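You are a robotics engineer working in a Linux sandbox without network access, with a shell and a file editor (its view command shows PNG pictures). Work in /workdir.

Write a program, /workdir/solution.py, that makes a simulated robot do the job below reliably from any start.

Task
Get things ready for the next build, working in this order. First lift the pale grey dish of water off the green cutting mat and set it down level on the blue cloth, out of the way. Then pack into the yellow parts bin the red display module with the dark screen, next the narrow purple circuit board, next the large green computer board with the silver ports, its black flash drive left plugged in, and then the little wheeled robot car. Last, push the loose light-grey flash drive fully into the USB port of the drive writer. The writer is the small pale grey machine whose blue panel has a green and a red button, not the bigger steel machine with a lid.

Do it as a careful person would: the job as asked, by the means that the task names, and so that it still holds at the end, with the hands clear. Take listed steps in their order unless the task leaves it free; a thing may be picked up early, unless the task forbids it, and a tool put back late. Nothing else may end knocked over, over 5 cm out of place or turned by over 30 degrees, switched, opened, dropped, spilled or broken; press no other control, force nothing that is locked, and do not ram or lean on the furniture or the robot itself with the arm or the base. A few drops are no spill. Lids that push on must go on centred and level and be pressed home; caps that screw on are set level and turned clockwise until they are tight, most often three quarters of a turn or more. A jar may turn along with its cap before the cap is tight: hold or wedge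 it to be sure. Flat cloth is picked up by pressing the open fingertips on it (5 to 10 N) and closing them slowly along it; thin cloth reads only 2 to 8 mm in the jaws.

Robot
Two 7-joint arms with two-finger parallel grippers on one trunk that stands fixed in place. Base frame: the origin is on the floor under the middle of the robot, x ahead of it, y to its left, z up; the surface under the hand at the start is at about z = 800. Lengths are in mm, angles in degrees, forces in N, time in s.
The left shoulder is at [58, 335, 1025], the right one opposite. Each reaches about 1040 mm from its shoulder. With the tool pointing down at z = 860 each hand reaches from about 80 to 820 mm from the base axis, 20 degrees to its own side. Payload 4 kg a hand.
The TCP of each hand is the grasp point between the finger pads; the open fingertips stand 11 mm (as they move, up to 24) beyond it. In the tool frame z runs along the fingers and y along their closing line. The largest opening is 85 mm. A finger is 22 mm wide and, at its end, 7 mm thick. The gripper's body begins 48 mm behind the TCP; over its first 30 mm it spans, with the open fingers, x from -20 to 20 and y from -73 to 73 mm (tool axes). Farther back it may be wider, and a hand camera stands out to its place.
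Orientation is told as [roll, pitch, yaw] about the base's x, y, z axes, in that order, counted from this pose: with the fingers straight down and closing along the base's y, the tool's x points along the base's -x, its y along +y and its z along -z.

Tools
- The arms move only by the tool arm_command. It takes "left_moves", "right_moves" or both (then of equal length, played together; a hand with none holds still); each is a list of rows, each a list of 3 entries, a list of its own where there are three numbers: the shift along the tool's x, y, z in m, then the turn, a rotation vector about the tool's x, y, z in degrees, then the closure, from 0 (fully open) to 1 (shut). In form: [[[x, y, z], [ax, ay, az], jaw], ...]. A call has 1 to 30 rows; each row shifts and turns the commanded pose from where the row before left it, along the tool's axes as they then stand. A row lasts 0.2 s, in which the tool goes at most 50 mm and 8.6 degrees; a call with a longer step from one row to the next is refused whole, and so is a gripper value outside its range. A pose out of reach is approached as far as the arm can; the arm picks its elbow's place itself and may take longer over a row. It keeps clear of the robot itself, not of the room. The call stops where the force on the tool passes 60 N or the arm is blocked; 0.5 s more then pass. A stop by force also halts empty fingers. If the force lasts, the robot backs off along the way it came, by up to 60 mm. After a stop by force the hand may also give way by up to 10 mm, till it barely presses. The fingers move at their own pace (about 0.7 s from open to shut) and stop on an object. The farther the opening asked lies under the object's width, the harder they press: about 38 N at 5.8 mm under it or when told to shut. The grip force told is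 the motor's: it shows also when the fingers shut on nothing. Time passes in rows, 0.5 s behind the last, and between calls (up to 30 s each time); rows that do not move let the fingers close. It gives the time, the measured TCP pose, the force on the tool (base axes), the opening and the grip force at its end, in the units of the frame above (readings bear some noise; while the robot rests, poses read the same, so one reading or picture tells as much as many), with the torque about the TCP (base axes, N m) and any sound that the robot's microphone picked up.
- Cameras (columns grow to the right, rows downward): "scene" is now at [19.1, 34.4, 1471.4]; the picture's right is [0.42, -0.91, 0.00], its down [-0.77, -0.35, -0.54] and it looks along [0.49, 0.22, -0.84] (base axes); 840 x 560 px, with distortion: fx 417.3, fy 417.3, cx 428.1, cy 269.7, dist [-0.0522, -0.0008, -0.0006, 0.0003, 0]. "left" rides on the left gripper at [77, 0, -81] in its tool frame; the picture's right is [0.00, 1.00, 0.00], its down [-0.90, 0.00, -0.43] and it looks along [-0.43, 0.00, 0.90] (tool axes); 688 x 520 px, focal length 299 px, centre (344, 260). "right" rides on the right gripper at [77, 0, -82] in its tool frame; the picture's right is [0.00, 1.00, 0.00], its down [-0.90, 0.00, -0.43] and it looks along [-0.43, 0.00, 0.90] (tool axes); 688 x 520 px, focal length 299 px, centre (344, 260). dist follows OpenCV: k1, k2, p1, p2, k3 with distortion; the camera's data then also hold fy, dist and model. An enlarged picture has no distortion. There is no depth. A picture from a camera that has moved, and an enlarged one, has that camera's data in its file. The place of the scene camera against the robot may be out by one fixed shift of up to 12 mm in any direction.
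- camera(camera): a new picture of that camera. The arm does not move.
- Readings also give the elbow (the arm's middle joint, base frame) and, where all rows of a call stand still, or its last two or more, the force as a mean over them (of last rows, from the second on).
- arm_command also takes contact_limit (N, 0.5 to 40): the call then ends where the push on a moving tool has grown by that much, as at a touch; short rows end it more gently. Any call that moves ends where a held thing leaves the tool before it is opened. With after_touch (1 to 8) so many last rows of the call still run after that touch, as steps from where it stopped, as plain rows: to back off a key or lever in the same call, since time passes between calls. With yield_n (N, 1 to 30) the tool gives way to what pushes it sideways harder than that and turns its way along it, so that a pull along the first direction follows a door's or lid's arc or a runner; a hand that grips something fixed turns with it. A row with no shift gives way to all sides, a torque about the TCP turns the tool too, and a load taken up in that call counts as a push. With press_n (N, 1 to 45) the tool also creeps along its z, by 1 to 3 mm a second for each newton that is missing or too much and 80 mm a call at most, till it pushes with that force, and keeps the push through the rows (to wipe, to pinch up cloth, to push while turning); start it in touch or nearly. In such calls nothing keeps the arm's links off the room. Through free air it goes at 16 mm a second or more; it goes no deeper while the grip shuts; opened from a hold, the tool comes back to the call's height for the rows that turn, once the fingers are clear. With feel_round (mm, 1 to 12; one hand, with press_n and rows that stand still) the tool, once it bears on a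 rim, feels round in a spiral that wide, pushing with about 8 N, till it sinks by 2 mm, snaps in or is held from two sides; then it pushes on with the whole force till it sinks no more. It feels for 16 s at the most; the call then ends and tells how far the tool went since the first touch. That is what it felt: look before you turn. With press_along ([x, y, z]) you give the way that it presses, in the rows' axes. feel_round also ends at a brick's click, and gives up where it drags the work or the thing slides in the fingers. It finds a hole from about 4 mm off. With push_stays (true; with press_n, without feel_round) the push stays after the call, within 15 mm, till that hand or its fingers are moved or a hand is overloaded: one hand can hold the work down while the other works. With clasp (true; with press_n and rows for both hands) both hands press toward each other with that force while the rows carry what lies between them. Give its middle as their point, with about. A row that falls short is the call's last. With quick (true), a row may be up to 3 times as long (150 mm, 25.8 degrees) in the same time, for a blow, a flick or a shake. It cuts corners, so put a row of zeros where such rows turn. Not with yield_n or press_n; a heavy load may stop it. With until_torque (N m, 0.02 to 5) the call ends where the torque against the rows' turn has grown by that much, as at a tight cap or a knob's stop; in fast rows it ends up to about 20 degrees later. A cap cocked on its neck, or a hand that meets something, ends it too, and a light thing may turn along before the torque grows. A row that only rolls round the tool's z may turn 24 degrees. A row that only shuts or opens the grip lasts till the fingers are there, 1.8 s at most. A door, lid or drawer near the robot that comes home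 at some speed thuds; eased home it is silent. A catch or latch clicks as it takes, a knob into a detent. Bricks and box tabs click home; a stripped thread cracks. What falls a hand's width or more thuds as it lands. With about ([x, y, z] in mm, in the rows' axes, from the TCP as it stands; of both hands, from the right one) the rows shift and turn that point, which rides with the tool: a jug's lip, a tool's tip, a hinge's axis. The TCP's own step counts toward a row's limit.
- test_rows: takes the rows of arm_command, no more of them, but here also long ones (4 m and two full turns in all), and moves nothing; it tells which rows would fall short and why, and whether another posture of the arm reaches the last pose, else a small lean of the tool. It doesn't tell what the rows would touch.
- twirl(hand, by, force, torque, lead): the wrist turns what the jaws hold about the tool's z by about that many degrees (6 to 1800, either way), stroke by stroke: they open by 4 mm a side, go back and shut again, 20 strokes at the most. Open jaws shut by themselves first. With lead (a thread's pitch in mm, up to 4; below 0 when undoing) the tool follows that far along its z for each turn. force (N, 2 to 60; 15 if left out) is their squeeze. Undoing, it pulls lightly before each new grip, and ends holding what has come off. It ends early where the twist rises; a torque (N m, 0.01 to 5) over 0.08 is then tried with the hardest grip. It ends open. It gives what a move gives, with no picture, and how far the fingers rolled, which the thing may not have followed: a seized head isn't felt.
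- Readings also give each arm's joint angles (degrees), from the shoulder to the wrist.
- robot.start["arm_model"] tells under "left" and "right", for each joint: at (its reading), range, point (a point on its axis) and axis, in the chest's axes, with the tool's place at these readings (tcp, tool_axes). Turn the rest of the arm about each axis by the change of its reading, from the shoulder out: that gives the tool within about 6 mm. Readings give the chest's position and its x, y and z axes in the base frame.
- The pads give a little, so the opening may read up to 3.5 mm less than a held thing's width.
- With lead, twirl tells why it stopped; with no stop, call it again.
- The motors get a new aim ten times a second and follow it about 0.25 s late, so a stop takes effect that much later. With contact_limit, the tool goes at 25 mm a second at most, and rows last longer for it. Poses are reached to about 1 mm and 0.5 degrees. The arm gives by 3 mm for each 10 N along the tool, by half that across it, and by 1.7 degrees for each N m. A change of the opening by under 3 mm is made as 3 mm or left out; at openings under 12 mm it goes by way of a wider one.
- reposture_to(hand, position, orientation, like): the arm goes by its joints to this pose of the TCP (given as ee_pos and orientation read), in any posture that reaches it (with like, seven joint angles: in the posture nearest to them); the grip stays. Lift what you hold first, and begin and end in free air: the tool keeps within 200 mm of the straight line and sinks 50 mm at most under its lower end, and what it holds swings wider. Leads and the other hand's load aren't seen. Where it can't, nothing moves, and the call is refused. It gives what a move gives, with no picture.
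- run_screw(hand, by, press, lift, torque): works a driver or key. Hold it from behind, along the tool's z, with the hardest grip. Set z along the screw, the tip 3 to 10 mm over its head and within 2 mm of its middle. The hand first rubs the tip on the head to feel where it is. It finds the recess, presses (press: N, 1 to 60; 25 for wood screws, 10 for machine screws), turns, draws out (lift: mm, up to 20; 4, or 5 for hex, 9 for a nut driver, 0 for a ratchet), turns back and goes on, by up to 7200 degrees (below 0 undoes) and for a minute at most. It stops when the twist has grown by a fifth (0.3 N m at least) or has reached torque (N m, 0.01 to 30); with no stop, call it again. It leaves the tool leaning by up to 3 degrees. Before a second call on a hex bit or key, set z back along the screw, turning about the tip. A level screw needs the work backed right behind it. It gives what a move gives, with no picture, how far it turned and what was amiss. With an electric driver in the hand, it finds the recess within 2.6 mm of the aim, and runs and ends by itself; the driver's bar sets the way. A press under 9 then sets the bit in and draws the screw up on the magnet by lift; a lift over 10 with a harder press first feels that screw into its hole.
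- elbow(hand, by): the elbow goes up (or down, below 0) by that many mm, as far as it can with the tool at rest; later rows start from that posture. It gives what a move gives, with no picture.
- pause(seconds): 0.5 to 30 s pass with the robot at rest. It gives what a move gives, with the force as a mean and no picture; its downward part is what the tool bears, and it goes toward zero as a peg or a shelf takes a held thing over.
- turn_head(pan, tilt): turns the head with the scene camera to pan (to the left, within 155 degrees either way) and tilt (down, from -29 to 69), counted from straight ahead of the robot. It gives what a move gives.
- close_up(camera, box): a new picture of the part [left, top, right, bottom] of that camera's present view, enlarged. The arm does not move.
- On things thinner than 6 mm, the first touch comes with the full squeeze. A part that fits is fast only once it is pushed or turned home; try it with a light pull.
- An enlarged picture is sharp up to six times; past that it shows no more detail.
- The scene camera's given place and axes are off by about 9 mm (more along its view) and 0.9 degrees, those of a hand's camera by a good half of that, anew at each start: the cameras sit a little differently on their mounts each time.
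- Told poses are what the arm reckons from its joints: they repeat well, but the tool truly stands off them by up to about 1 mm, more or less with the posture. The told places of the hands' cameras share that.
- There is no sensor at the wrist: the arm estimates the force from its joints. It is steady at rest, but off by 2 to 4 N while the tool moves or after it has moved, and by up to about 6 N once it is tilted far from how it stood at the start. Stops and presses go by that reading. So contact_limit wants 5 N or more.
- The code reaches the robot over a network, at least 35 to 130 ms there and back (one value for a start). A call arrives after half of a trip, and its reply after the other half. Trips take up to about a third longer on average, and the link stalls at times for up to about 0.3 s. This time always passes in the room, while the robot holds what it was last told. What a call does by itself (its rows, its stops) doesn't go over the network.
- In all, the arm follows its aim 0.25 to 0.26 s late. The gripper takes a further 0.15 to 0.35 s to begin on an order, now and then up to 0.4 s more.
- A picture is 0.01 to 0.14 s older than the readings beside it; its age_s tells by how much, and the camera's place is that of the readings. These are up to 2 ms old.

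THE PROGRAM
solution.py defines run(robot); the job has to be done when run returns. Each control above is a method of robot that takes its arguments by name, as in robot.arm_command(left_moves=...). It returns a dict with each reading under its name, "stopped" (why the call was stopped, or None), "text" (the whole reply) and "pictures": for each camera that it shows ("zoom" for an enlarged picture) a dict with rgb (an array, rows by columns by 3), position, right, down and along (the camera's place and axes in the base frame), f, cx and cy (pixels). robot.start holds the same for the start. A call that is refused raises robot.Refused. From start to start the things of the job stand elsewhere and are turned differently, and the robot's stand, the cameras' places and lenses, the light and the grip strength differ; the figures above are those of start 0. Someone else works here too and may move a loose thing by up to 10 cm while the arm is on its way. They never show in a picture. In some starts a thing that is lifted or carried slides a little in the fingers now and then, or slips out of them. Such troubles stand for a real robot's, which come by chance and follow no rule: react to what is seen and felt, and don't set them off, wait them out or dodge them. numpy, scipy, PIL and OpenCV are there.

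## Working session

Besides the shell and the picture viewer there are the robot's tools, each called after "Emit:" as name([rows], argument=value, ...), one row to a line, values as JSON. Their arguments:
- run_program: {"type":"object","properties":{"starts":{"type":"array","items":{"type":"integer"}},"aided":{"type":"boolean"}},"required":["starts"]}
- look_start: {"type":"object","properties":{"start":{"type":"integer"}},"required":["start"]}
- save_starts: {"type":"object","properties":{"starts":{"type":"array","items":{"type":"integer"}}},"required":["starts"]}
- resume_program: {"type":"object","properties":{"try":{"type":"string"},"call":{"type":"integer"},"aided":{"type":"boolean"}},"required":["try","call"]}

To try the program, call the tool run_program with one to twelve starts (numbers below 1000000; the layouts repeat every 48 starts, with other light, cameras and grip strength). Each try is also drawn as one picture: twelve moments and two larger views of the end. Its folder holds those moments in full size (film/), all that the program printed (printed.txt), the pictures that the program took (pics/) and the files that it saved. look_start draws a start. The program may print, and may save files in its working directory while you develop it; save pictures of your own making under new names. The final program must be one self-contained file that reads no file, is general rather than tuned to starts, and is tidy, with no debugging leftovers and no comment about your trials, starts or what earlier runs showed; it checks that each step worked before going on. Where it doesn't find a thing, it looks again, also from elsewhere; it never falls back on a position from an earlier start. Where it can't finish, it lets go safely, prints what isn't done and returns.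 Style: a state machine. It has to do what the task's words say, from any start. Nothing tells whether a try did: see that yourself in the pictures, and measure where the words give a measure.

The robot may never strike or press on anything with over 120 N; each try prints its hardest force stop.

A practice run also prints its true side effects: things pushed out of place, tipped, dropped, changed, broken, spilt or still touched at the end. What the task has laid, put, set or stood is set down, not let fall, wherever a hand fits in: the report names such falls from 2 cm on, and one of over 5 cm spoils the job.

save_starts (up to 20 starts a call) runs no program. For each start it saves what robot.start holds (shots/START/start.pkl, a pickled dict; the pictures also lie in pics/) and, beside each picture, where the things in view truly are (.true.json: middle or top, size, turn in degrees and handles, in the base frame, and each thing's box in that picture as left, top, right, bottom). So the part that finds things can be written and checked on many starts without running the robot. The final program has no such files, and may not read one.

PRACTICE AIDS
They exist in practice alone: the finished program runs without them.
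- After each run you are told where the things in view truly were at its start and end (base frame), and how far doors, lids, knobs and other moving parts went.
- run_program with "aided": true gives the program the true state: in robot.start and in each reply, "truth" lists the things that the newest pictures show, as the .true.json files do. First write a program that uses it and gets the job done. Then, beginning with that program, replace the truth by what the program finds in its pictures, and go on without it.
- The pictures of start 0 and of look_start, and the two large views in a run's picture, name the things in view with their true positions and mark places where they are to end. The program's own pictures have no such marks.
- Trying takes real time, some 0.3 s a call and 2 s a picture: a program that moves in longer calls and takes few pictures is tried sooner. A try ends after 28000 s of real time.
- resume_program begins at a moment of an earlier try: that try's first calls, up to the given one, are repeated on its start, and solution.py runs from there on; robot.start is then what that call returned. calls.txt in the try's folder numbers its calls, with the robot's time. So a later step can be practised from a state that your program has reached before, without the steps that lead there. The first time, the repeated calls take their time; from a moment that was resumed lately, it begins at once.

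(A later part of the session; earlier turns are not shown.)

```bash
cd /workdir; sed -n 400,800p src/h_job.py
```

```text
                self.troubles += getattr(trouble, "weight", 1)
                state = None if state == self.give_up else self.recover

    # ------------------------------------------------------------ getting to know the bench

    def survey(self):
        things, head = self.things, self.scout.head
        for hand in self.hands:
            hand.pilot.park()
        self.link.call("turn_head", pan=(0, 8, -8)[self.troubles % 3], tilt=55)
        view = head.picture()
        for thing, turns in ((things.mat, 90), (things.bin, 180)):
            found = thing.shape.find(view, upright(560, 0, BENCH, 0), (380, 450), turns, play=(99, 99, 15, 1, 1, 99))
            if found.rating < 0.5:
                raise Trouble(f"the {thing.name} is not to be seen")
            thing.pose = upright(*found.pose[:2, 3], BENCH, heading(found.pose))
        return self.calibrate

    def calibrate(self):
        mat, head = self.things.mat, self.scout.head
        frame = upright(*apply(mat.pose, (-74, 0, 5)), 0)
        overview = head.close_up(patch(frame[:3, 3], 190))
        for hand in self.hands:
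            hand.arm.camera.correction, head.correction = calibrate(hand.tour(frame[:3, 3]), overview, frame)
            hand.pilot.park()
        mat.pose = levelled(mat.shape.find(head.picture(), mat.pose, 40, turns=6, play=SLIDING).pose)
        return self.take_stock

    def take_stock(self):
        """Find every thing; the search for each begins in the part of the bench where such a thing is kept."""
        things = self.things
        self.scout.require(things.bin)
        for thing, hint in ((things.cloth, (-280, 280)), (things.writer, (250, -70)), (things.dish, (-50, 110)),
                            (things.car, (0, 110)), (things.display, (0, -30)), (things.purple, (0, -30)),
                            (things.green, (0, -30)), (things.drive, (50, -260))):
            self.scout.require(thing, apply(things.mat.pose, (*hint, 0)))
        self.surveyed = True
        return self.prepare

    # ------------------------------------------------------------ moving one thing

    def prepare(self):
        """With the hands out of the way, measure the errand's goal and note how everything looks."""
        for hand in self.hands:
            hand.pilot.park()
        self.scout.mark_goal(self.thing.goal)
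        self.scout.remember()
        self.prepared = True
        return self.plan

    def employ(self, hand, width):
        self.hand = hand
        self.planner.other(hand).pilot.park()
        if hand.pilot.wound_up:
            hand.pilot.unwind()
        hand.arm.set_width(width)

    def plan(self):
        """Choose hand and grip, if possible not at a place where the fingers have failed before."""
        place = self.thing.settled
        options = self.planner.picks(self.thing, place)
        if not options or len(self.fumbles) > 2:
            return self.drag
        _, hand, self.hold = min(options, key=lambda option: sum(
            distance(place @ option[2].pose, fumble) < 8 for fumble in self.fumbles))
        self.employ(hand, self.hold.opening)
        return self.approach

    def drag(self):
        """Draw a thing that the fingers cannot get round into the open, with a fingertip pressed lightly on it."""
        thing, planner, fumbled = self.thing, self.planner, len(self.fumbles) > 2
        self.forget()
        if thing.press_at is None or not self.scout.inspect(thing, thing.pose[:3, 3], 30):
            raise Trouble(f"no hand can get at the {thing.name}")
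        if not fumbled and planner.picks(thing, thing.settled):
            return self.plan
        ways = ((shift, *found) for shift in planner.pulls(thing) if (found := planner.touch(thing, shift)))
        shift, hand, tool = next(ways, (None, None, None))
        if hand is None:
            raise Trouble(f"the {thing.name} cannot be drawn into the open", weight=3)
        self.employ(hand, 0)
        hand.pilot.go(shifted(tool, Hand.HOVER * UP))
        hand.arm.line(shifted(tool, 30 * UP), step=10)
        if hand.creep(shifted(tool, -10 * UP), slow=20) > 2:
            start = hand.arm.pose
            hand.arm.line(shifted(start, shift), step=4, press_n=8, press_along=(-start[2, :3]).tolist())
        hand.retreat(Hand.HOVER * UP)
        raise Trouble(f"the {thing.name} had to be drawn into the open")

    def approach(self):
        """Hover over the thing and measure it from there, until the hand stands right above the grip."""
        thing, hand, planner = self.thing, self.hand, self.planner
        hand.pilot.go(shifted(thing.settled @ self.hold.pose, Hand.HOVER * UP))
        view = hand.look(thing.surroundings(thing.pose, 30))
        if not self.scout.pinpoint(thing, view):
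            if any(distance(thing.pose, mirage) < 15 for mirage in self.mirages):
                self.scout.decoys += thing.blocks(thing.pose)
            self.mirages.append(thing.pose)
            raise Trouble(f"the {thing.name} is no longer where it was")
        place, planned = thing.settled, self.hold.pose
        for other in planner.neighbours(thing, place):
            self.scout.refit(other, view, 10, 6)
        kin = [hold for hold in thing.grips if angle(hold.pose, planned) < 1 and distance(hold.pose, planned) < 7
               and points_down(place @ hold.pose) and planner.finger_room(thing, place, hold) > -1]
        if not kin:
            return self.plan
        self.hold = max(kin, key=lambda hold: min(planner.finger_room(thing, place, hold), 4) - 0.05 * distance(hold.pose, planned))
        hover = shifted(place @ self.hold.pose, Hand.HOVER * UP)
        return self.grasp if distance(hover, hand.arm.pose) < 6 and angle(hover, hand.arm.pose) < 4 else self.approach

    def grasp(self):
        """Go down and shut the fingers; for a thin thing, the fingertips first feel for what it lies on."""
        thing, hand = self.thing, self.hand
        target = thing.settled @ self.hold.pose
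        hand.arm.line(shifted(target, 40 * UP), step=10)
        if self.planner.ground_room(thing, thing.settled, self.hold) < 1.2:
            short = hand.creep(shifted(target, -8 * UP), slow=16) - 10
            hand.retreat(UP)
        else:
            short = hand.creep(target)
        if short > 3.5 or not hand.close_on(self.hold):
            self.fumbles.append(target)
            raise Trouble(f"the fingers did not get round the {thing.name}")
        hand.take_hold(thing, self.hold)
        lift = (Hand.LOW if hand.pilot.spillable else Hand.HOVER) * UP
        hand.refuge = shifted(hand.arm.pose, lift)
        hand.retreat(lift, step=8)
        self.snapped, self.troubles_at_grasp = False, self.troubles
        return self.dispatch

    def check_hold(self):
        """A hand's own camera cannot tell how the small drive sits; that is left to the other hand's."""
        if self.thing is self.things.drive:
            self.hand.feel_hold()
        else:
            self.hand.check_hold()

    def dispatch(self):
        """With the thing in hand: on to its goal, to the other hand, or to a place where it can be taken anew."""
        thing, hand, planner = self.thing, self.hand, self.planner
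        if self.troubles >= self.troubles_at_grasp + 3:
            return self.relay
        self.check_hold()
        if planner.best_spot(hand, hand.grip, planner.spots(thing, hand.grip)):
            return self.aim if thing is self.things.drive else self.deliver
        if thing is self.things.drive and (onward := planner.onward_grip(hand, hand.grip)):
            self.hold = onward[1]
            return self.hand_over
        return self.relay

    def set_down(self, choose, check=lambda: None, pile=8):
        """Carry the thing over the best spot that `choose` names, measure again, lower it to a touch and let go."""
        thing, hand = self.thing, self.hand
        arm, gently = hand.arm, hand.pilot.spillable
        for attempt in range(5):
            found = self.planner.best_spot(hand, hand.grip, choose(), arm.joints)
            if found is None:
                raise Trouble(f"the {thing.name} cannot be set down as it is held")
            spot = found[1]
            target = spot.pose @ hand.grip.pose
            above = shifted(target, (Hand.LOW if gently else spot.height) * UP)
            if attempt and distance(above, arm.pose) < 6 and angle(above, arm.pose) < 2:
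                break
            hand.pilot.go(above, *((12, 2) if gently else (30, 6)))
            self.check_hold()
            check()
        beyond = 0 if gently else 8
        arm.line(shifted(above, -10 * UP), step=10)
        short = hand.creep(shifted(target, -beyond * UP), slow=pile + 12) - beyond
        hand.feel_hold()
        if short > pile + 6:
            raise Trouble(f"the {thing.name} met something on its way down")
        hand.let_go()
        hand.retreat((spot.height - max(short, 0)) * UP)

    def deliver(self):
        thing, hand = self.thing, self.hand
        goal = thing.goal

        def check():
            self.scout.check_goal(goal)
            if goal is self.things.bin:
                view = hand.look_past_load(goal.surroundings(goal.pose))
                goal.pose = levelled(goal.shape.fit([view], goal.pose, (5, 0.5, 0.1, 0.1, 0.1, 0.5), goal.pose).pose)

        pile = (26 if thing is self.things.car else 8) + 16 * self.fallen_in
        self.set_down(lambda: self.planner.spots(thing, hand.grip), check, pile)
        return self.verify

    def relay(self):
        """Lay the thing on a bare part of the bench, turned so that it can be taken on from there."""
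        thing, hand, planner = self.thing, self.hand, self.planner
        for frame in self.scout.free_places(thing):
            for rest, yaw in itertools.product(thing.rests, (0, 45, -45, 90, -90, 135, -135, 180)):
                place = frame @ upright(0, 0, 0, heading(thing.pose) + yaw) @ rest
                lowest = outline(hand_blocks(hand.grip.width, place @ hand.grip.pose), 20)[:, 2].min()
                spots = [Spot(shifted(place, max(BENCH - lowest, 1.5) * UP), np.inf, Hand.HOVER)]
                if (lowest > BENCH - 10 and planner.best_spot(hand, hand.grip, spots)
                        and any(merit > NOWHERE / 2 for merit, _, _ in planner.picks(thing, place))):
                    self.set_down(lambda: spots)
                    thing.pose = place
                    return self.plan
        raise Trouble(f"there is no place to lay down the {thing.name}")

    def arrived(self, thing):
        x, y, z = np.abs(apply(inverse(thing.goal.pose), thing.pose[:3, 3]))
        if thing.goal is self.things.bin:
            return x < 70 and y < 113 and z < 80
        return thing.goal is self.things.cloth and max(x, y) < 45 and slant(thing.pose) < 5

    def verify(self):
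        thing, hand = self.thing, self.hand
        hand.arm.set_width(85)
        thing.pose = levelled(thing.pose)
        view = hand.look(thing.surroundings(thing.pose, 30))
        if not (self.scout.refit(thing, view, play=LYING, least=0.6) and self.arrived(thing)):
            raise Trouble(f"the {thing.name} is not made out where it was set down")
        return self.advance

    def advance(self):
        self.errands.pop(0)
        self.begin_errand()
        return self.prepare if self.errands else self.finish

    # ------------------------------------------------------------ the flash drive

    def hand_over(self):
        drive, giver, taken, planner = self.thing, self.hand, self.hold, self.planner
        taker = planner.other(giver)
        taker.pilot.park()
        taker.arm.set_width(taken.opening)
        meeting = planner.meeting(giver, giver.grip, taken)
        giver.pilot.go(meeting @ giver.grip.pose, 30, 6)
        view = taker.look_at_load(giver)
        giver.feel_hold()
        if view and giver.check_hold_in(view):
            if planner.room_between(giver.grip, taken) < 0 or angle(giver.load_pose, meeting) > 15:
                taker.pilot.park()
                return self.dispatch
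        target = giver.load_pose @ taken.pose
        taker.pilot.go(nudged(target, (0, 0, -70, 0, 0, 0)))
        taker.arm.line(nudged(target, (0, 0, -25, 0, 0, 0)), step=10)
        if taker.creep(target) > 3.5 or not taker.close_on(taken):
            taker.retreat(-85 * target[:3, 2])
            raise Trouble("the other hand got no hold of the flash drive")
        taker.take_hold(drive, taken)
        taker.refuge = pose(meeting[:3, 3], tool_axes(180))
        self.hand = taker
        giver.let_go()
        giver.retreat(-85 * giver.arm.pose[:3, 2])
        giver.pilot.park()
        return self.dispatch

    @property
    def port(self):
        return self.things.writer.pose @ PORT_ON_WRITER

    def seat(self):
        """The tool's pose with the held drive fully in the port."""
        found = self.planner.best_spot(self.hand, self.hand.grip, self.planner.seats(self.port, self.hand.grip))
        if found is None:
            raise Trouble("the port cannot be reached with the drive as it is held")
        return found[1].pose @ self.hand.grip.pose

    def aim(self):
        """Bring the drive near the port and measure the port with the same hand's camera."""
        hand, writer = self.hand, self.things.writer
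        port, target = self.port, self.seat()
        ahead = unit(target[:3, 2] * [1, 1, 0])
        perches = [shifted(target, up * UP - back * ahead) for back, up in ((70, 45), (75, 65), (95, 80), (120, 100))]
        hand.pilot.go(next((perch for perch in perches if hand.pilot.comfort(perch, 12)), perches[-1]), 30, 6)
        hand.feel_hold()
        if not self.scout.refit(writer, hand.look_past_load(writer.surroundings(writer.pose, 60)), 110, 30, least=0.85):
            raise Trouble("the drive writer is no longer where it was")
        if distance(port, self.port) > 12:
            return self.dispatch
        view = hand.look_past_load(apply(self.port, 2 * PORT.points))
        found = PORT.find(view, self.port, 4, turns=3, play=(99, 99, 0.7, 0.1, 0.1, 1))
        if found.rating < 1:
            raise Trouble("the port is not made out")
        writer.pose = found.pose @ inverse(PORT_ON_WRITER)
        return self.align

    def align(self):
        """Hold the drive over the port, where the other hand's camera sees both in one picture."""
        hand, port = self.hand, self.port
        hand.pilot.go(shifted(self.seat(), 30 * UP), 12, 2)
        expected = hand.load_pose
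        view = self.planner.other(hand).look_at_load(hand, apply(port, PORT.points))
        hand.feel_hold()
        if view:
            found = PORT.find(view, port, 5, turns=3, play=(99, 99, 0.1, 0.1, 0.1, 0.5))
            if found.rating > 0.8:
                view.pose = shifted(view.pose, port[:3, 3] - found.pose[:3, 3])
            if not (hand.check_hold_in(view) and found.rating > 0.8) and self.troubles < self.troubles_at_grasp + 2:
                raise Trouble("the drive and the port are not both made out")
        return self.insert if distance(expected, hand.load_pose) < 3 and angle(expected, hand.load_pose) < 4 else self.align

    def insert(self):
        """Lower the plug into the slot, feeling for it if need be, and press ever harder until it snaps home."""
        hand, target = self.hand, self.seat()
        arm, down = hand.arm, (-self.port[:3, 2] @ target[:3, :3]).tolist()
        self.link.sounds.clear()

        def snapped():
            return any("snap" in sound for sound in self.link.sounds)

        def entered():
            return -6 < arm.pose[2, 3] - target[2, 3] < 8.5

        arm.line(shifted(target, 18 * UP), step=5)
        hand.creep(shifted(target, 4 * UP), slow=14)
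        if not entered():
            arm.follow([], rest=4, press_n=12, press_along=down, feel_round=5)
        for force in (16, 22, 28, 34):
            if entered() and hand.loaded and not snapped():
                arm.follow([], rest=8, press_n=force, press_along=down)
        if not snapped():
            hand.retreat(30 * UP)
            raise Trouble("the flash drive did not snap into the port")
        self.snapped = True
        hand.let_go()
        self.planner.other(hand).pilot.park()
        hand.retreat(35 * UP - 25 * target[:3, 2])
        hand.retreat(-50 * target[:3, 2])
        return self.confirm

    def confirm(self):
        """The drive must be seen standing where it snapped in."""
        drive, hand, writer = self.thing, self.hand, self.things.writer
        hand.arm.set_width(85)
        view = hand.look(drive.surroundings(drive.pose, 15))
        view.screens += writer.blocks(writer.pose)
        frame = square_to(drive.pose[:3, 3], view.pose[:3, 3] - drive.pose[:3, 3])
        if not drive.accept(drive.shape.find(view, frame, 8, 8, inverse(frame) @ drive.pose, (4, 4, 4, 3, 3, 3), drive.pose), 0.6):
            raise Trouble("the flash drive is not made out in the port")
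        return self.advance

    # ------------------------------------------------------------ when a step has failed, and the end

    def recover(self):
        """Back off, then find anew everything that the present errand depends on."""
        for hand in sorted(self.hands, key=lambda hand: hand.loaded):
            hand.withdraw()
        if not self.surveyed:
            return self.survey
        if not self.errands:
            return self.finish
        if not self.prepared:
            return self.prepare
        self.scout.mark_goal(self.thing.goal)
        return self.dispatch if self.hand and self.hand.held else self.seek

    def seek(self):
        thing, scout = self.thing, self.scout
        seen = scout.trace(thing)
        if self.arrived(thing) if seen else self.snapped or scout.bin_has_gained():
            self.fallen_in += thing.goal is self.things.bin
            return self.advance
        if not seen and not scout.peer_behind(thing):
            self.forget()
            scout.require(thing)
            if self.arrived(thing):
                return self.advance
        for other in self.planner.neighbours(thing, thing.pose):
            self.scout.search(other, self.scout.overview, other.pose[:3, 3], 110)
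        return self.plan

    def finish(self):
        """Take the hands away; the dish, set down long ago, must still stand on its cloth."""
        dish, cloth = self.things.dish, self.things.cloth
        for hand in self.hands:
            hand.pilot.park()
        if all(self.scout.search(thing, self.scout.overview, thing.pose[:3, 3]) for thing in (cloth, dish)):
            if distance(dish.pose, cloth.pose) > 75:
                self.errands.append(dish)
                raise Trouble("the dish of water is no longer well on the cloth")
        print("all done")

    def give_up(self):
        """Tell what is left to do, set down what is held and take the hands away."""
        for thing in self.errands:
            print(f"not done: the {thing.name} is not at the {thing.goal.name}")
        for hand in sorted(self.hands, key=lambda hand: hand.loaded):
            hand.withdraw()
            if hand.held:
                hand.creep(shifted(hand.arm.pose, (BENCH - hand.arm.pose[2, 3]) * UP), slow=60)
                hand.let_go()
                hand.withdraw()


def run(robot):
    Job(robot).run()
```

```bash
cd /workdir; cat src/e_shapes.py src/f_things.py
```

```text
# ---------------------------------------------------------------- how the things of the job look

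SILVER, WHITE, BLACK = (165, 168, 165), (200, 208, 205), (50, 54, 54)

MAT = Shape([Face((-150, 150), (-225, 225), 3, (35, 80, 80), 8)], grain=4.0, sure=0.25)

CLOTH = Shape([Face((-110, 110), (-109, 109), 2, (58, 80, 100))], grain=6.0)

DISH = Shape([Face((-42, 42), (-61.5, 61.5), 1, None, 13),
              Face((-42.7, 42.7), (-62.3, 62.3), 32, (165, 180, 190), 13),
              Face((-40.2, 40.2), (-59.8, 59.8), 31.9, (125, 138, 143), 10.5)], grain=1.5)

DISPLAY = Shape([Face((-43, 43), (-25, 25), 5.6, (170, 65, 80), 1),
                 Face((-36.3, 32.8), (-25, 25), 8.7, WHITE),
                 Face((-34.8, 26.2), (-22.5, 22.5), 8.7, (50, 66, 75)),
                 Face((26.2, 30), (-22.5, 22.5), 8.7, (62, 105, 200))], grain=1.0, slope=0.105)

DISPLAY_BACK = Shape([Face((-43, 43), (-25, 25), 4.7, (165, 55, 68), 1),
                      Face((-34, -9.5), (-13, 13), 7.2, (145, 140, 130)),
                      Face((39.5, 42), (-17.7, 17.7), 7.2, None, edges=False)], grain=1.0)

PURPLE_OUTLINE = [(-31.4, -14.2), (26.8, -14.2), (32.9, -8.5), (32.9, 8.5), (26.8, 14.2), (-31.4, 14.2)]

PURPLE_BOARD = Shape([Face(None, None, 10, (68, 70, 95), corners=PURPLE_OUTLINE),
                      Face((8, 22.8), (-8, 8), 12.2, SILVER, 2),
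                      Face((-32.7, -25), (-9.6, -1.2), 13.1, SILVER),
                      Face((-31.3, -25.1), (1.5, 9.4), 14.6, WHITE),
                      Face((28.8, 31.3), (-3.2, 5.4), 11.2, (85, 115, 145)),
                      Face((-10.8, 0.8), (-6.8, 4.6), 10, None)], grain=0.8)

PURPLE_BACK = Shape([Face(None, None, 4.9, (58, 56, 76), corners=PURPLE_OUTLINE),
                     *(Face((-28, 23.5), ys, 7.4, None, edges=False) for ys in ((-13.9, -11.4), (11.4, 13.9)))],
                    grain=0.8, sure=0.5, slope=-0.047)

GREEN_BOARD = Shape([Face((-46.2, 40.6), (-28.4, 28.4), 2, (50, 90, 74), 3),
                     Face((-22.6, -8.2), (-2.9, 11.4), 6.6, SILVER),
                     Face((-4, 6), (-5.1, 12.9), 3, (71, 82, 85)),
                     Face((-20.2, -6.2), (-29.9, -20), 7.1, (120, 122, 115)),
                     Face((-38.6, -30.6), (-29.9, -22.1), 5.1, (120, 122, 115)),
                     Face((-39, 12.3), (22.7, 27.7), 6, BLACK, edges=False),
                     disc(-33.7, 15, 6.1, 5.1, SILVER),
                     Face((26.4, 43.8), (-24.5, -10.5), 17.5, SILVER),
                     Face((25.8, 43.5), (-6.1, 7.9), 17.8, SILVER),
                     Face((22, 43.5), (10.6, 26.6), 16, SILVER),
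                     Face((43.6, 77.3), (-7.6, 9.7), 16.8, (69, 75, 78), 5)], grain=1.0)

GREEN_BACK = Shape([Face((43.6, 77.3), (-9.7, 7.6), 6.1, (60, 63, 65), 5),
                    Face((40.6, 43.5), (-26.6, 24.5), 13.9, (130, 130, 122), edges=False),
                    Face((-46.2, 40.6), (-28.4, 28.4), 15.5, (50, 95, 74), 3)], grain=1.0, sure=0.45, slope=0.08)

CAR = Shape([Face((-2.1, 51.5), (-28, 40), 19, (185, 205, 218), 2),
             Face((29, 48.8), (-8.1, 14.2), 29, (190, 75, 80)),
             *(Face((43, 52.5), ys, 28.5, (95, 140, 105)) for ys in ((-17.6, -8), (15.7, 25.2))),
             *(Face((-33.6, -21.5), ys, 21.6, WHITE) for ys in ((-50, -20.5), (21, 51))),
             *(Face((-46.5, -8.5), ys, 22, BLACK, edges=False) for ys in ((-62.5, -52.5), (52.5, 62.5))),
             *(disc(48.4, y, 4.4, 14.5, SILVER) for y in (-53.5, 54.7))], grain=1.3, sure=0.3)

DRIVE_SIDE = [(11, 7), (9, 7.7), (4, 8.2), (-4, 8.5), (-12, 8.5), (-16, 7.9), (-18.5, 7), (-20.7, 5.3), (-22.3, 3), (-22.9, 1)]

DRIVE = Slab([Face(None, None, 5.6, (42, 42, 44), corners=DRIVE_SIDE + [(x, -y) for x, y in DRIVE_SIDE[::-1]]),
              Face((11, 23), (-6, 6), 5.75, (125, 120, 108))],
             [Face((-16.4, 11), (-7.35, 7.35), 5.7, (138, 135, 133), 2.2),
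              Face((-14.9, 9.4), (-5.8, 5.8), 7, (138, 135, 133), 1.5, edges=False),
              disc(-19.4, 0, 2.7, 5.6, None)],
             grain=0.7, sure=0.42, thickness=7,
             lines=[(x, s * y, 5.6) for x, y in ((23, 6), (11, 7)) for s in (1, -1)])

PORT = Shape([Face((-10.1, 10.1), (-6.1, 6.1), 0, SILVER, 2.3),
              Face((-6.3, 6.3), (-2.5, 2.5), 0, (45, 47, 47))], grain=0.5, sure=0.35)

WRITER = Shape([Face((-65, 65), (-74, 74), 3, None, 6),
                Face((-65, 65), (-74, 10), 29.5, SILVER, 6),
                Face((-61.1, 61.1), (-69.5, 2.9), 31, (59, 91, 130), 4),
                Face((-0.2, 16.2), (-36.3, -22.7), 35, (67, 149, 97), 3),
                Face((31.8, 48.4), (-36.3, -22.7), 35, (176, 78, 63), 3),
                Face((-45.3, -25.1), (-36.7, -24.5), 43, (140, 142, 140), 2.3),
                Face((-41.5, -28.9), (-33.1, -28.1), 43, (35, 37, 37)),
                Face((-64.5, 64.5), (4, 74), 78, WHITE)], grain=2.0, sure=0.38)

BIN = Shape([Face((-72, 72), ys, 124, (140, 114, 40), edges=False) for ys in ((-70, 98), (98, 114))],
            grain=2.0, sure=0.3, lines=[
    *([(x, -113, 125), (x, 113, 125)] for x in (-75, 75)),
    [(-70, 117.5, 125), (70, 117.5, 125)],
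    [(-62, -117.3, 65), (62, -117.3, 65)],
    *([(s * 63, -117.5, 125), end] for s in (-1, 1) for end in ((s * 71, -117.5, 125), (s * 63, -117.3, 65)))])


# ---------------------------------------------------------------- the things and the room

FLOOR, RIM = 4.0, 125.0
PORT_ON_WRITER = pose((-35.6, -30.4, 43))
DRIVE_AXIS = pose((0, 0, 3.5))
DRIVE_RESTS = [pose((0, 0, height), turn((roll, 0, 0))) @ inverse(DRIVE_AXIS)
               for roll, height in ((0, 3.5), (90, 8.5), (180, 3.5), (270, 8.5))]

# A grip is firm when it bears the push of plugging in.
Grip = collections.namedtuple("Grip", "pose width opening release firm", defaults=[False])
# One way up that a thing may lie: its look, its bulk, its grips, and the x at which a fingertip may press on it.
Side = collections.namedtuple("Side", "shape solids grips press_at", defaults=[(), (), 0])
Spot = collections.namedtuple("Spot", "pose room height")


def grip(x, y, lowest, width, opening, yaw, tilt=0, rest=np.eye(4)):
    """A hold from above on a thing that lies as `rest` says; tilt raises the camera's side of the hand."""
    axes = turn((0, 0, yaw)) @ turn((0, tilt, 0)) @ FINGERS_DOWN
    tip = np.array([x, y, lowest + 11 * abs(np.sin(np.radians(tilt)))])
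    return Grip(inverse(rest) @ pose(tip - fingertip(width) * axes[:, 2], axes), width, opening, opening)


def drive_grip(x, lean, roll):
    """A hold of the drive in mid air; lean is the angle between the fingers and the way the plug points."""
    width = 7 if roll % 180 else 17
    axes = turn((roll, 0, 0)) @ turn((0, lean - 90, 0)) @ FINGERS_DOWN
    tool = DRIVE_AXIS @ pose((x, 0, 0) - (fingertip(width) - 6) * axes[:, 2], axes)
    return Grip(tool, width, width + 16, width + 8, firm=x < 0)


PLUG_END_GRIPS = [drive_grip(13, 90, roll) for roll in (0, 180)]
TAIL_GRIPS = [drive_grip(x, lean, roll) for x, lean in ((-15, 65), (-15, 55), (-15, 72), (-15, 45), (-18, 51), (-15, 30))
              for roll in (0, 180, 90, 270)]


class Thing:
    """Something to be found: the ways up that it may lie, where it goes and its last known pose."""

    def __init__(self, name, *sides, goal=None, berths=(), rests=(np.eye(4),)):
        self.name, self.sides, self.goal, self.berths, self.rests = name, sides, goal, berths, rests
        self.pose, self.lifted = None, False
        self.lies_as(sides[0].shape)

    def lies_as(self, shape):
        self.shape, self.solids, self.grips, self.press_at = next(side for side in self.sides if side.shape is shape)
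        self.points = outline(self.blocks(np.eye(4)), 8) if self.solids else shape.points

    @property
    def looks(self):
        """The shapes and ways of lying to look for; only a thing that was lifted can have turned over."""
        return list(itertools.product([side.shape for side in self.sides[:1 + self.lifted]], self.rests[:2]))

    @property
    def rest(self):
        """The way of lying that is nearest to the pose."""
        return max(self.rests, key=lambda rest: (self.pose @ inverse(rest))[2, 2])

    @property
    def stance(self):
        """The frame that the thing lies on, without a tilt that is too slight to be told from none."""
        frame = self.pose @ inverse(self.rest)
        return levelled(frame) if slant(frame) < 4 else frame

    @property
    def settled(self):
        return self.stance @ self.rest

    @property
    def tops(self):
        """Points on the upper side, for judging how near a finger may come."""
        return apply(self.pose, np.vstack([self.shape.points, self.shape.spots]))

    def accept(self, fit, least=1.0):
        """Take a fit's pose for the thing's if it is rated well enough; tells whether it is."""
        if fit.rating > least:
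            self.pose = fit.pose
            self.lies_as(fit.shape)
        return fit.rating > least

    def blocks(self, place):
        return [Block(place, *bounds) for bounds in self.solids]

    def surroundings(self, place, margin=20):
        return apply(place, self.points * (1 + margin / self.shape.radius))


def bin_walls(place):
    """The bin's walls as blocks; the rear one is as thick as its ledge."""
    front = place @ pose((0, -110.5, FLOOR), turn((2.2, 0, 0)))
    walls = [Block(place, (-75, 75), (104, 118), (0, RIM)), Block(front, (-75, 75), (-6, 0), (0, 62))]
    for s in (-1, 1):
        side = place @ pose((s * 68, 0, FLOOR), turn((0, s * 2.2, 0)))
        walls += [Block(side, (0, s * 7), (-118, 118), (0, RIM - FLOOR)),
                  Block(front, (s * 63, s * 75), (-6, 0), (0, RIM - FLOOR))]
    return walls


def top_grips(xs, y, lowest, width, opening, tilts=(14, 22)):
    return [grip(x, y, lowest, width, opening, yaw, tilt) for x in xs for yaw in (0, 180) for tilt in tilts]


def make_things():
    """A berth is (place along the bin, roll of the hand away from the nearer end wall)."""
    cloth = Thing("blue cloth", Side(CLOTH))
    box = Thing("parts bin", Side(BIN, [((-76, 76), (-118, 118), (0, RIM + 1))]))
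    writer = Thing("drive writer", Side(WRITER, [((-65, 65), (-74, 74), (0, 35)), ((-65, 65), (3, 74), (0, 78)),
                                                 ((-46, -25), (-37, -24), (0, 43))]))
    dish = Thing("dish of water",
                 Side(DISH, [((-43, 43), (-62.5, 62.5), (0, 32))],
                      [grip(s * 41.5, 0, 9, 2.5, 24, yaw) for s in (-1, 1) for yaw in (90, -90)], None),
                 goal=cloth)
    display = Thing("display module",
                    Side(DISPLAY, [((-43, 43), (-25, 25), (0, 12.5))], top_grips((0, 12, -12, 24, 26, 28, 30, 32, 34), 1, 2, 50, 56)),
                    Side(DISPLAY_BACK, [((-43, 43), (-25, 25), (0, 7)), ((39, 42), (-18, 18), (0, 13))],
                         top_grips((-12, 0, 12), 0, 0.5, 50, 58)),
                    goal=box, berths=[(57, 18)])
    purple = Thing("purple circuit board",
                   Side(PURPLE_BOARD, [((-33, 27), (-14.2, 14.2), (0, 14.6)), ((27, 33), (-11, 11), (0, 11))],
                        top_grips((-10, 0, 10), 0, 2.5, 28.4, 37), 15),
                   Side(PURPLE_BACK, [((-33, 33), (-14.2, 14.2), (0, 14))], top_grips((-10, 0, 10), 0, 0.5, 28.4, 37)),
                   goal=box, berths=[(-81, -24)])
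    green = Thing("green computer board",
                  Side(GREEN_BOARD, [((-46.2, 40.6), (-28.4, 28.4), (0, 2)), ((-44, 22), (-30, 27.7), (0, 11)),
                                     ((22, 44), (-24.5, 26.6), (0, 18)), ((44, 78), (-8, 10), (9, 18))],
                       top_grips((34,), 1, 4, 51, 62) + top_grips((-13,), -1, 0.5, 57.6, 66), 33),
                  Side(GREEN_BACK, [((-46.2, 44), (-28.4, 30), (0, 19)), ((44, 78), (-10, 8), (2, 13))],
                       top_grips((12, 26), 0, 4, 56.8, 66), 15),
                  goal=box, berths=[(-16, 0)])
    car = Thing("robot car",
                Side(CAR, [((-66, 66), (-50, 50), (8, 14)), ((10, 57), (-62.5, 62.5), (0, 14)),
                           ((-46.5, -8.5), (-62.5, 62.5), (0, 38)), ((-2, 52), (-28, 40), (14, 30))],
                     top_grips((12, 22), 6, 14.5, 68, 78, tilts=(6, 12)), 12),
                goal=box, berths=[(16, 0), (16, 4), (16, -4)])
    drive = Thing("flash drive",
                  Side(DRIVE, [((-23, 11), (-8.5, 8.5), (0, 7)), ((11, 23), (-6, 6), (1.2, 5.8))],
                       [grip(x, 0, 0.5, width, width + 16, yaw, tilt, rest) for rest, width in zip(DRIVE_RESTS, (17, 7, 17, 7))
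                        for x in (13, -11) for yaw, tilt in ((0, 0), (0, -10), (0, -20), (0, -30), (180, 0), (180, 30))]),
                  goal=writer, rests=DRIVE_RESTS)
    return types.SimpleNamespace(mat=Thing("cutting mat", Side(MAT)), cloth=cloth, bin=box, writer=writer, dish=dish,
                                 display=display, purple=purple, green=green, car=car, drive=drive)


class Room:
    """What the arms keep clear of. The bench's fixed furniture is placed by the cutting mat."""

    def __init__(self, things):
        self.things = things
        self.arms = []

    def furniture(self):
        mat = self.things.mat.pose
        if mat is None:
            return [Block(np.eye(4), (100, 1200), (-1200, 1200), (0, BENCH + 150))]
        return [Block(mat, (111, 111), (56, 56), (418, 600), rounding=48),
                Block(mat, (165, 600), (-1000, 1000), (490, 600)),
                Block(mat, (300, 600), (86, 1000), (0, 500)),
                Block(mat, (175, 600), (-1000, -230), (0, 190)),
                Block(mat, (170, 600), (190, 1000), (0, 190)),
                Block(mat, (-130, 600), (330, 1000), (0, 130)),
                Block(mat, (-40, 600), (-1000, -320), (0, 56))]

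    def clutter(self, closely):
        """What lies about: one slab over the whole bench or, taken closely, over the cluttered parts of it."""
        slab = Block(np.eye(4), (100, 1200), (-1200, 1200), (0, BENCH + (3 if closely else 45)))
        if not closely:
            return [slab]
        mat, car = self.things.mat.pose, self.things.car
        return [slab, Block(mat, (-150, 600), (265, 1000), (0, 28)), Block(mat, (-125, 600), (-150, 55), (0, 28)),
                Block(mat, (-170, 600), (-1000, -150), (0, 45)), *car.blocks(car.pose)]

    def hazards(self, thing):
        """Where a thing should not come to fall: off the bench's front edge, into the water, or the drive into the bin."""
        things = self.things
        zones = [Block(things.mat.pose, (-900, -350), (-1000, 1000), (-900, 900))]
        for other, margin in ((things.dish, 30), (things.bin, 40)):
            if other not in (thing, thing.goal):
                zones += [Block(other.pose, xs, ys, (-900, 900), margin) for xs, ys, _ in other.solids]
        return zones

    def obstacles(self, arm=None, closely=False):
        """Furniture, clutter, bin and writer; for an arm, also the other arm."""
        blocks = self.furniture() + self.clutter(closely)
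        for thing in (self.things.bin, self.things.writer):
            if thing.pose is not None:
                blocks += thing.blocks(thing.pose)
        return blocks + [block for other in self.arms if arm and other is not arm for block in other.bulk()]
```

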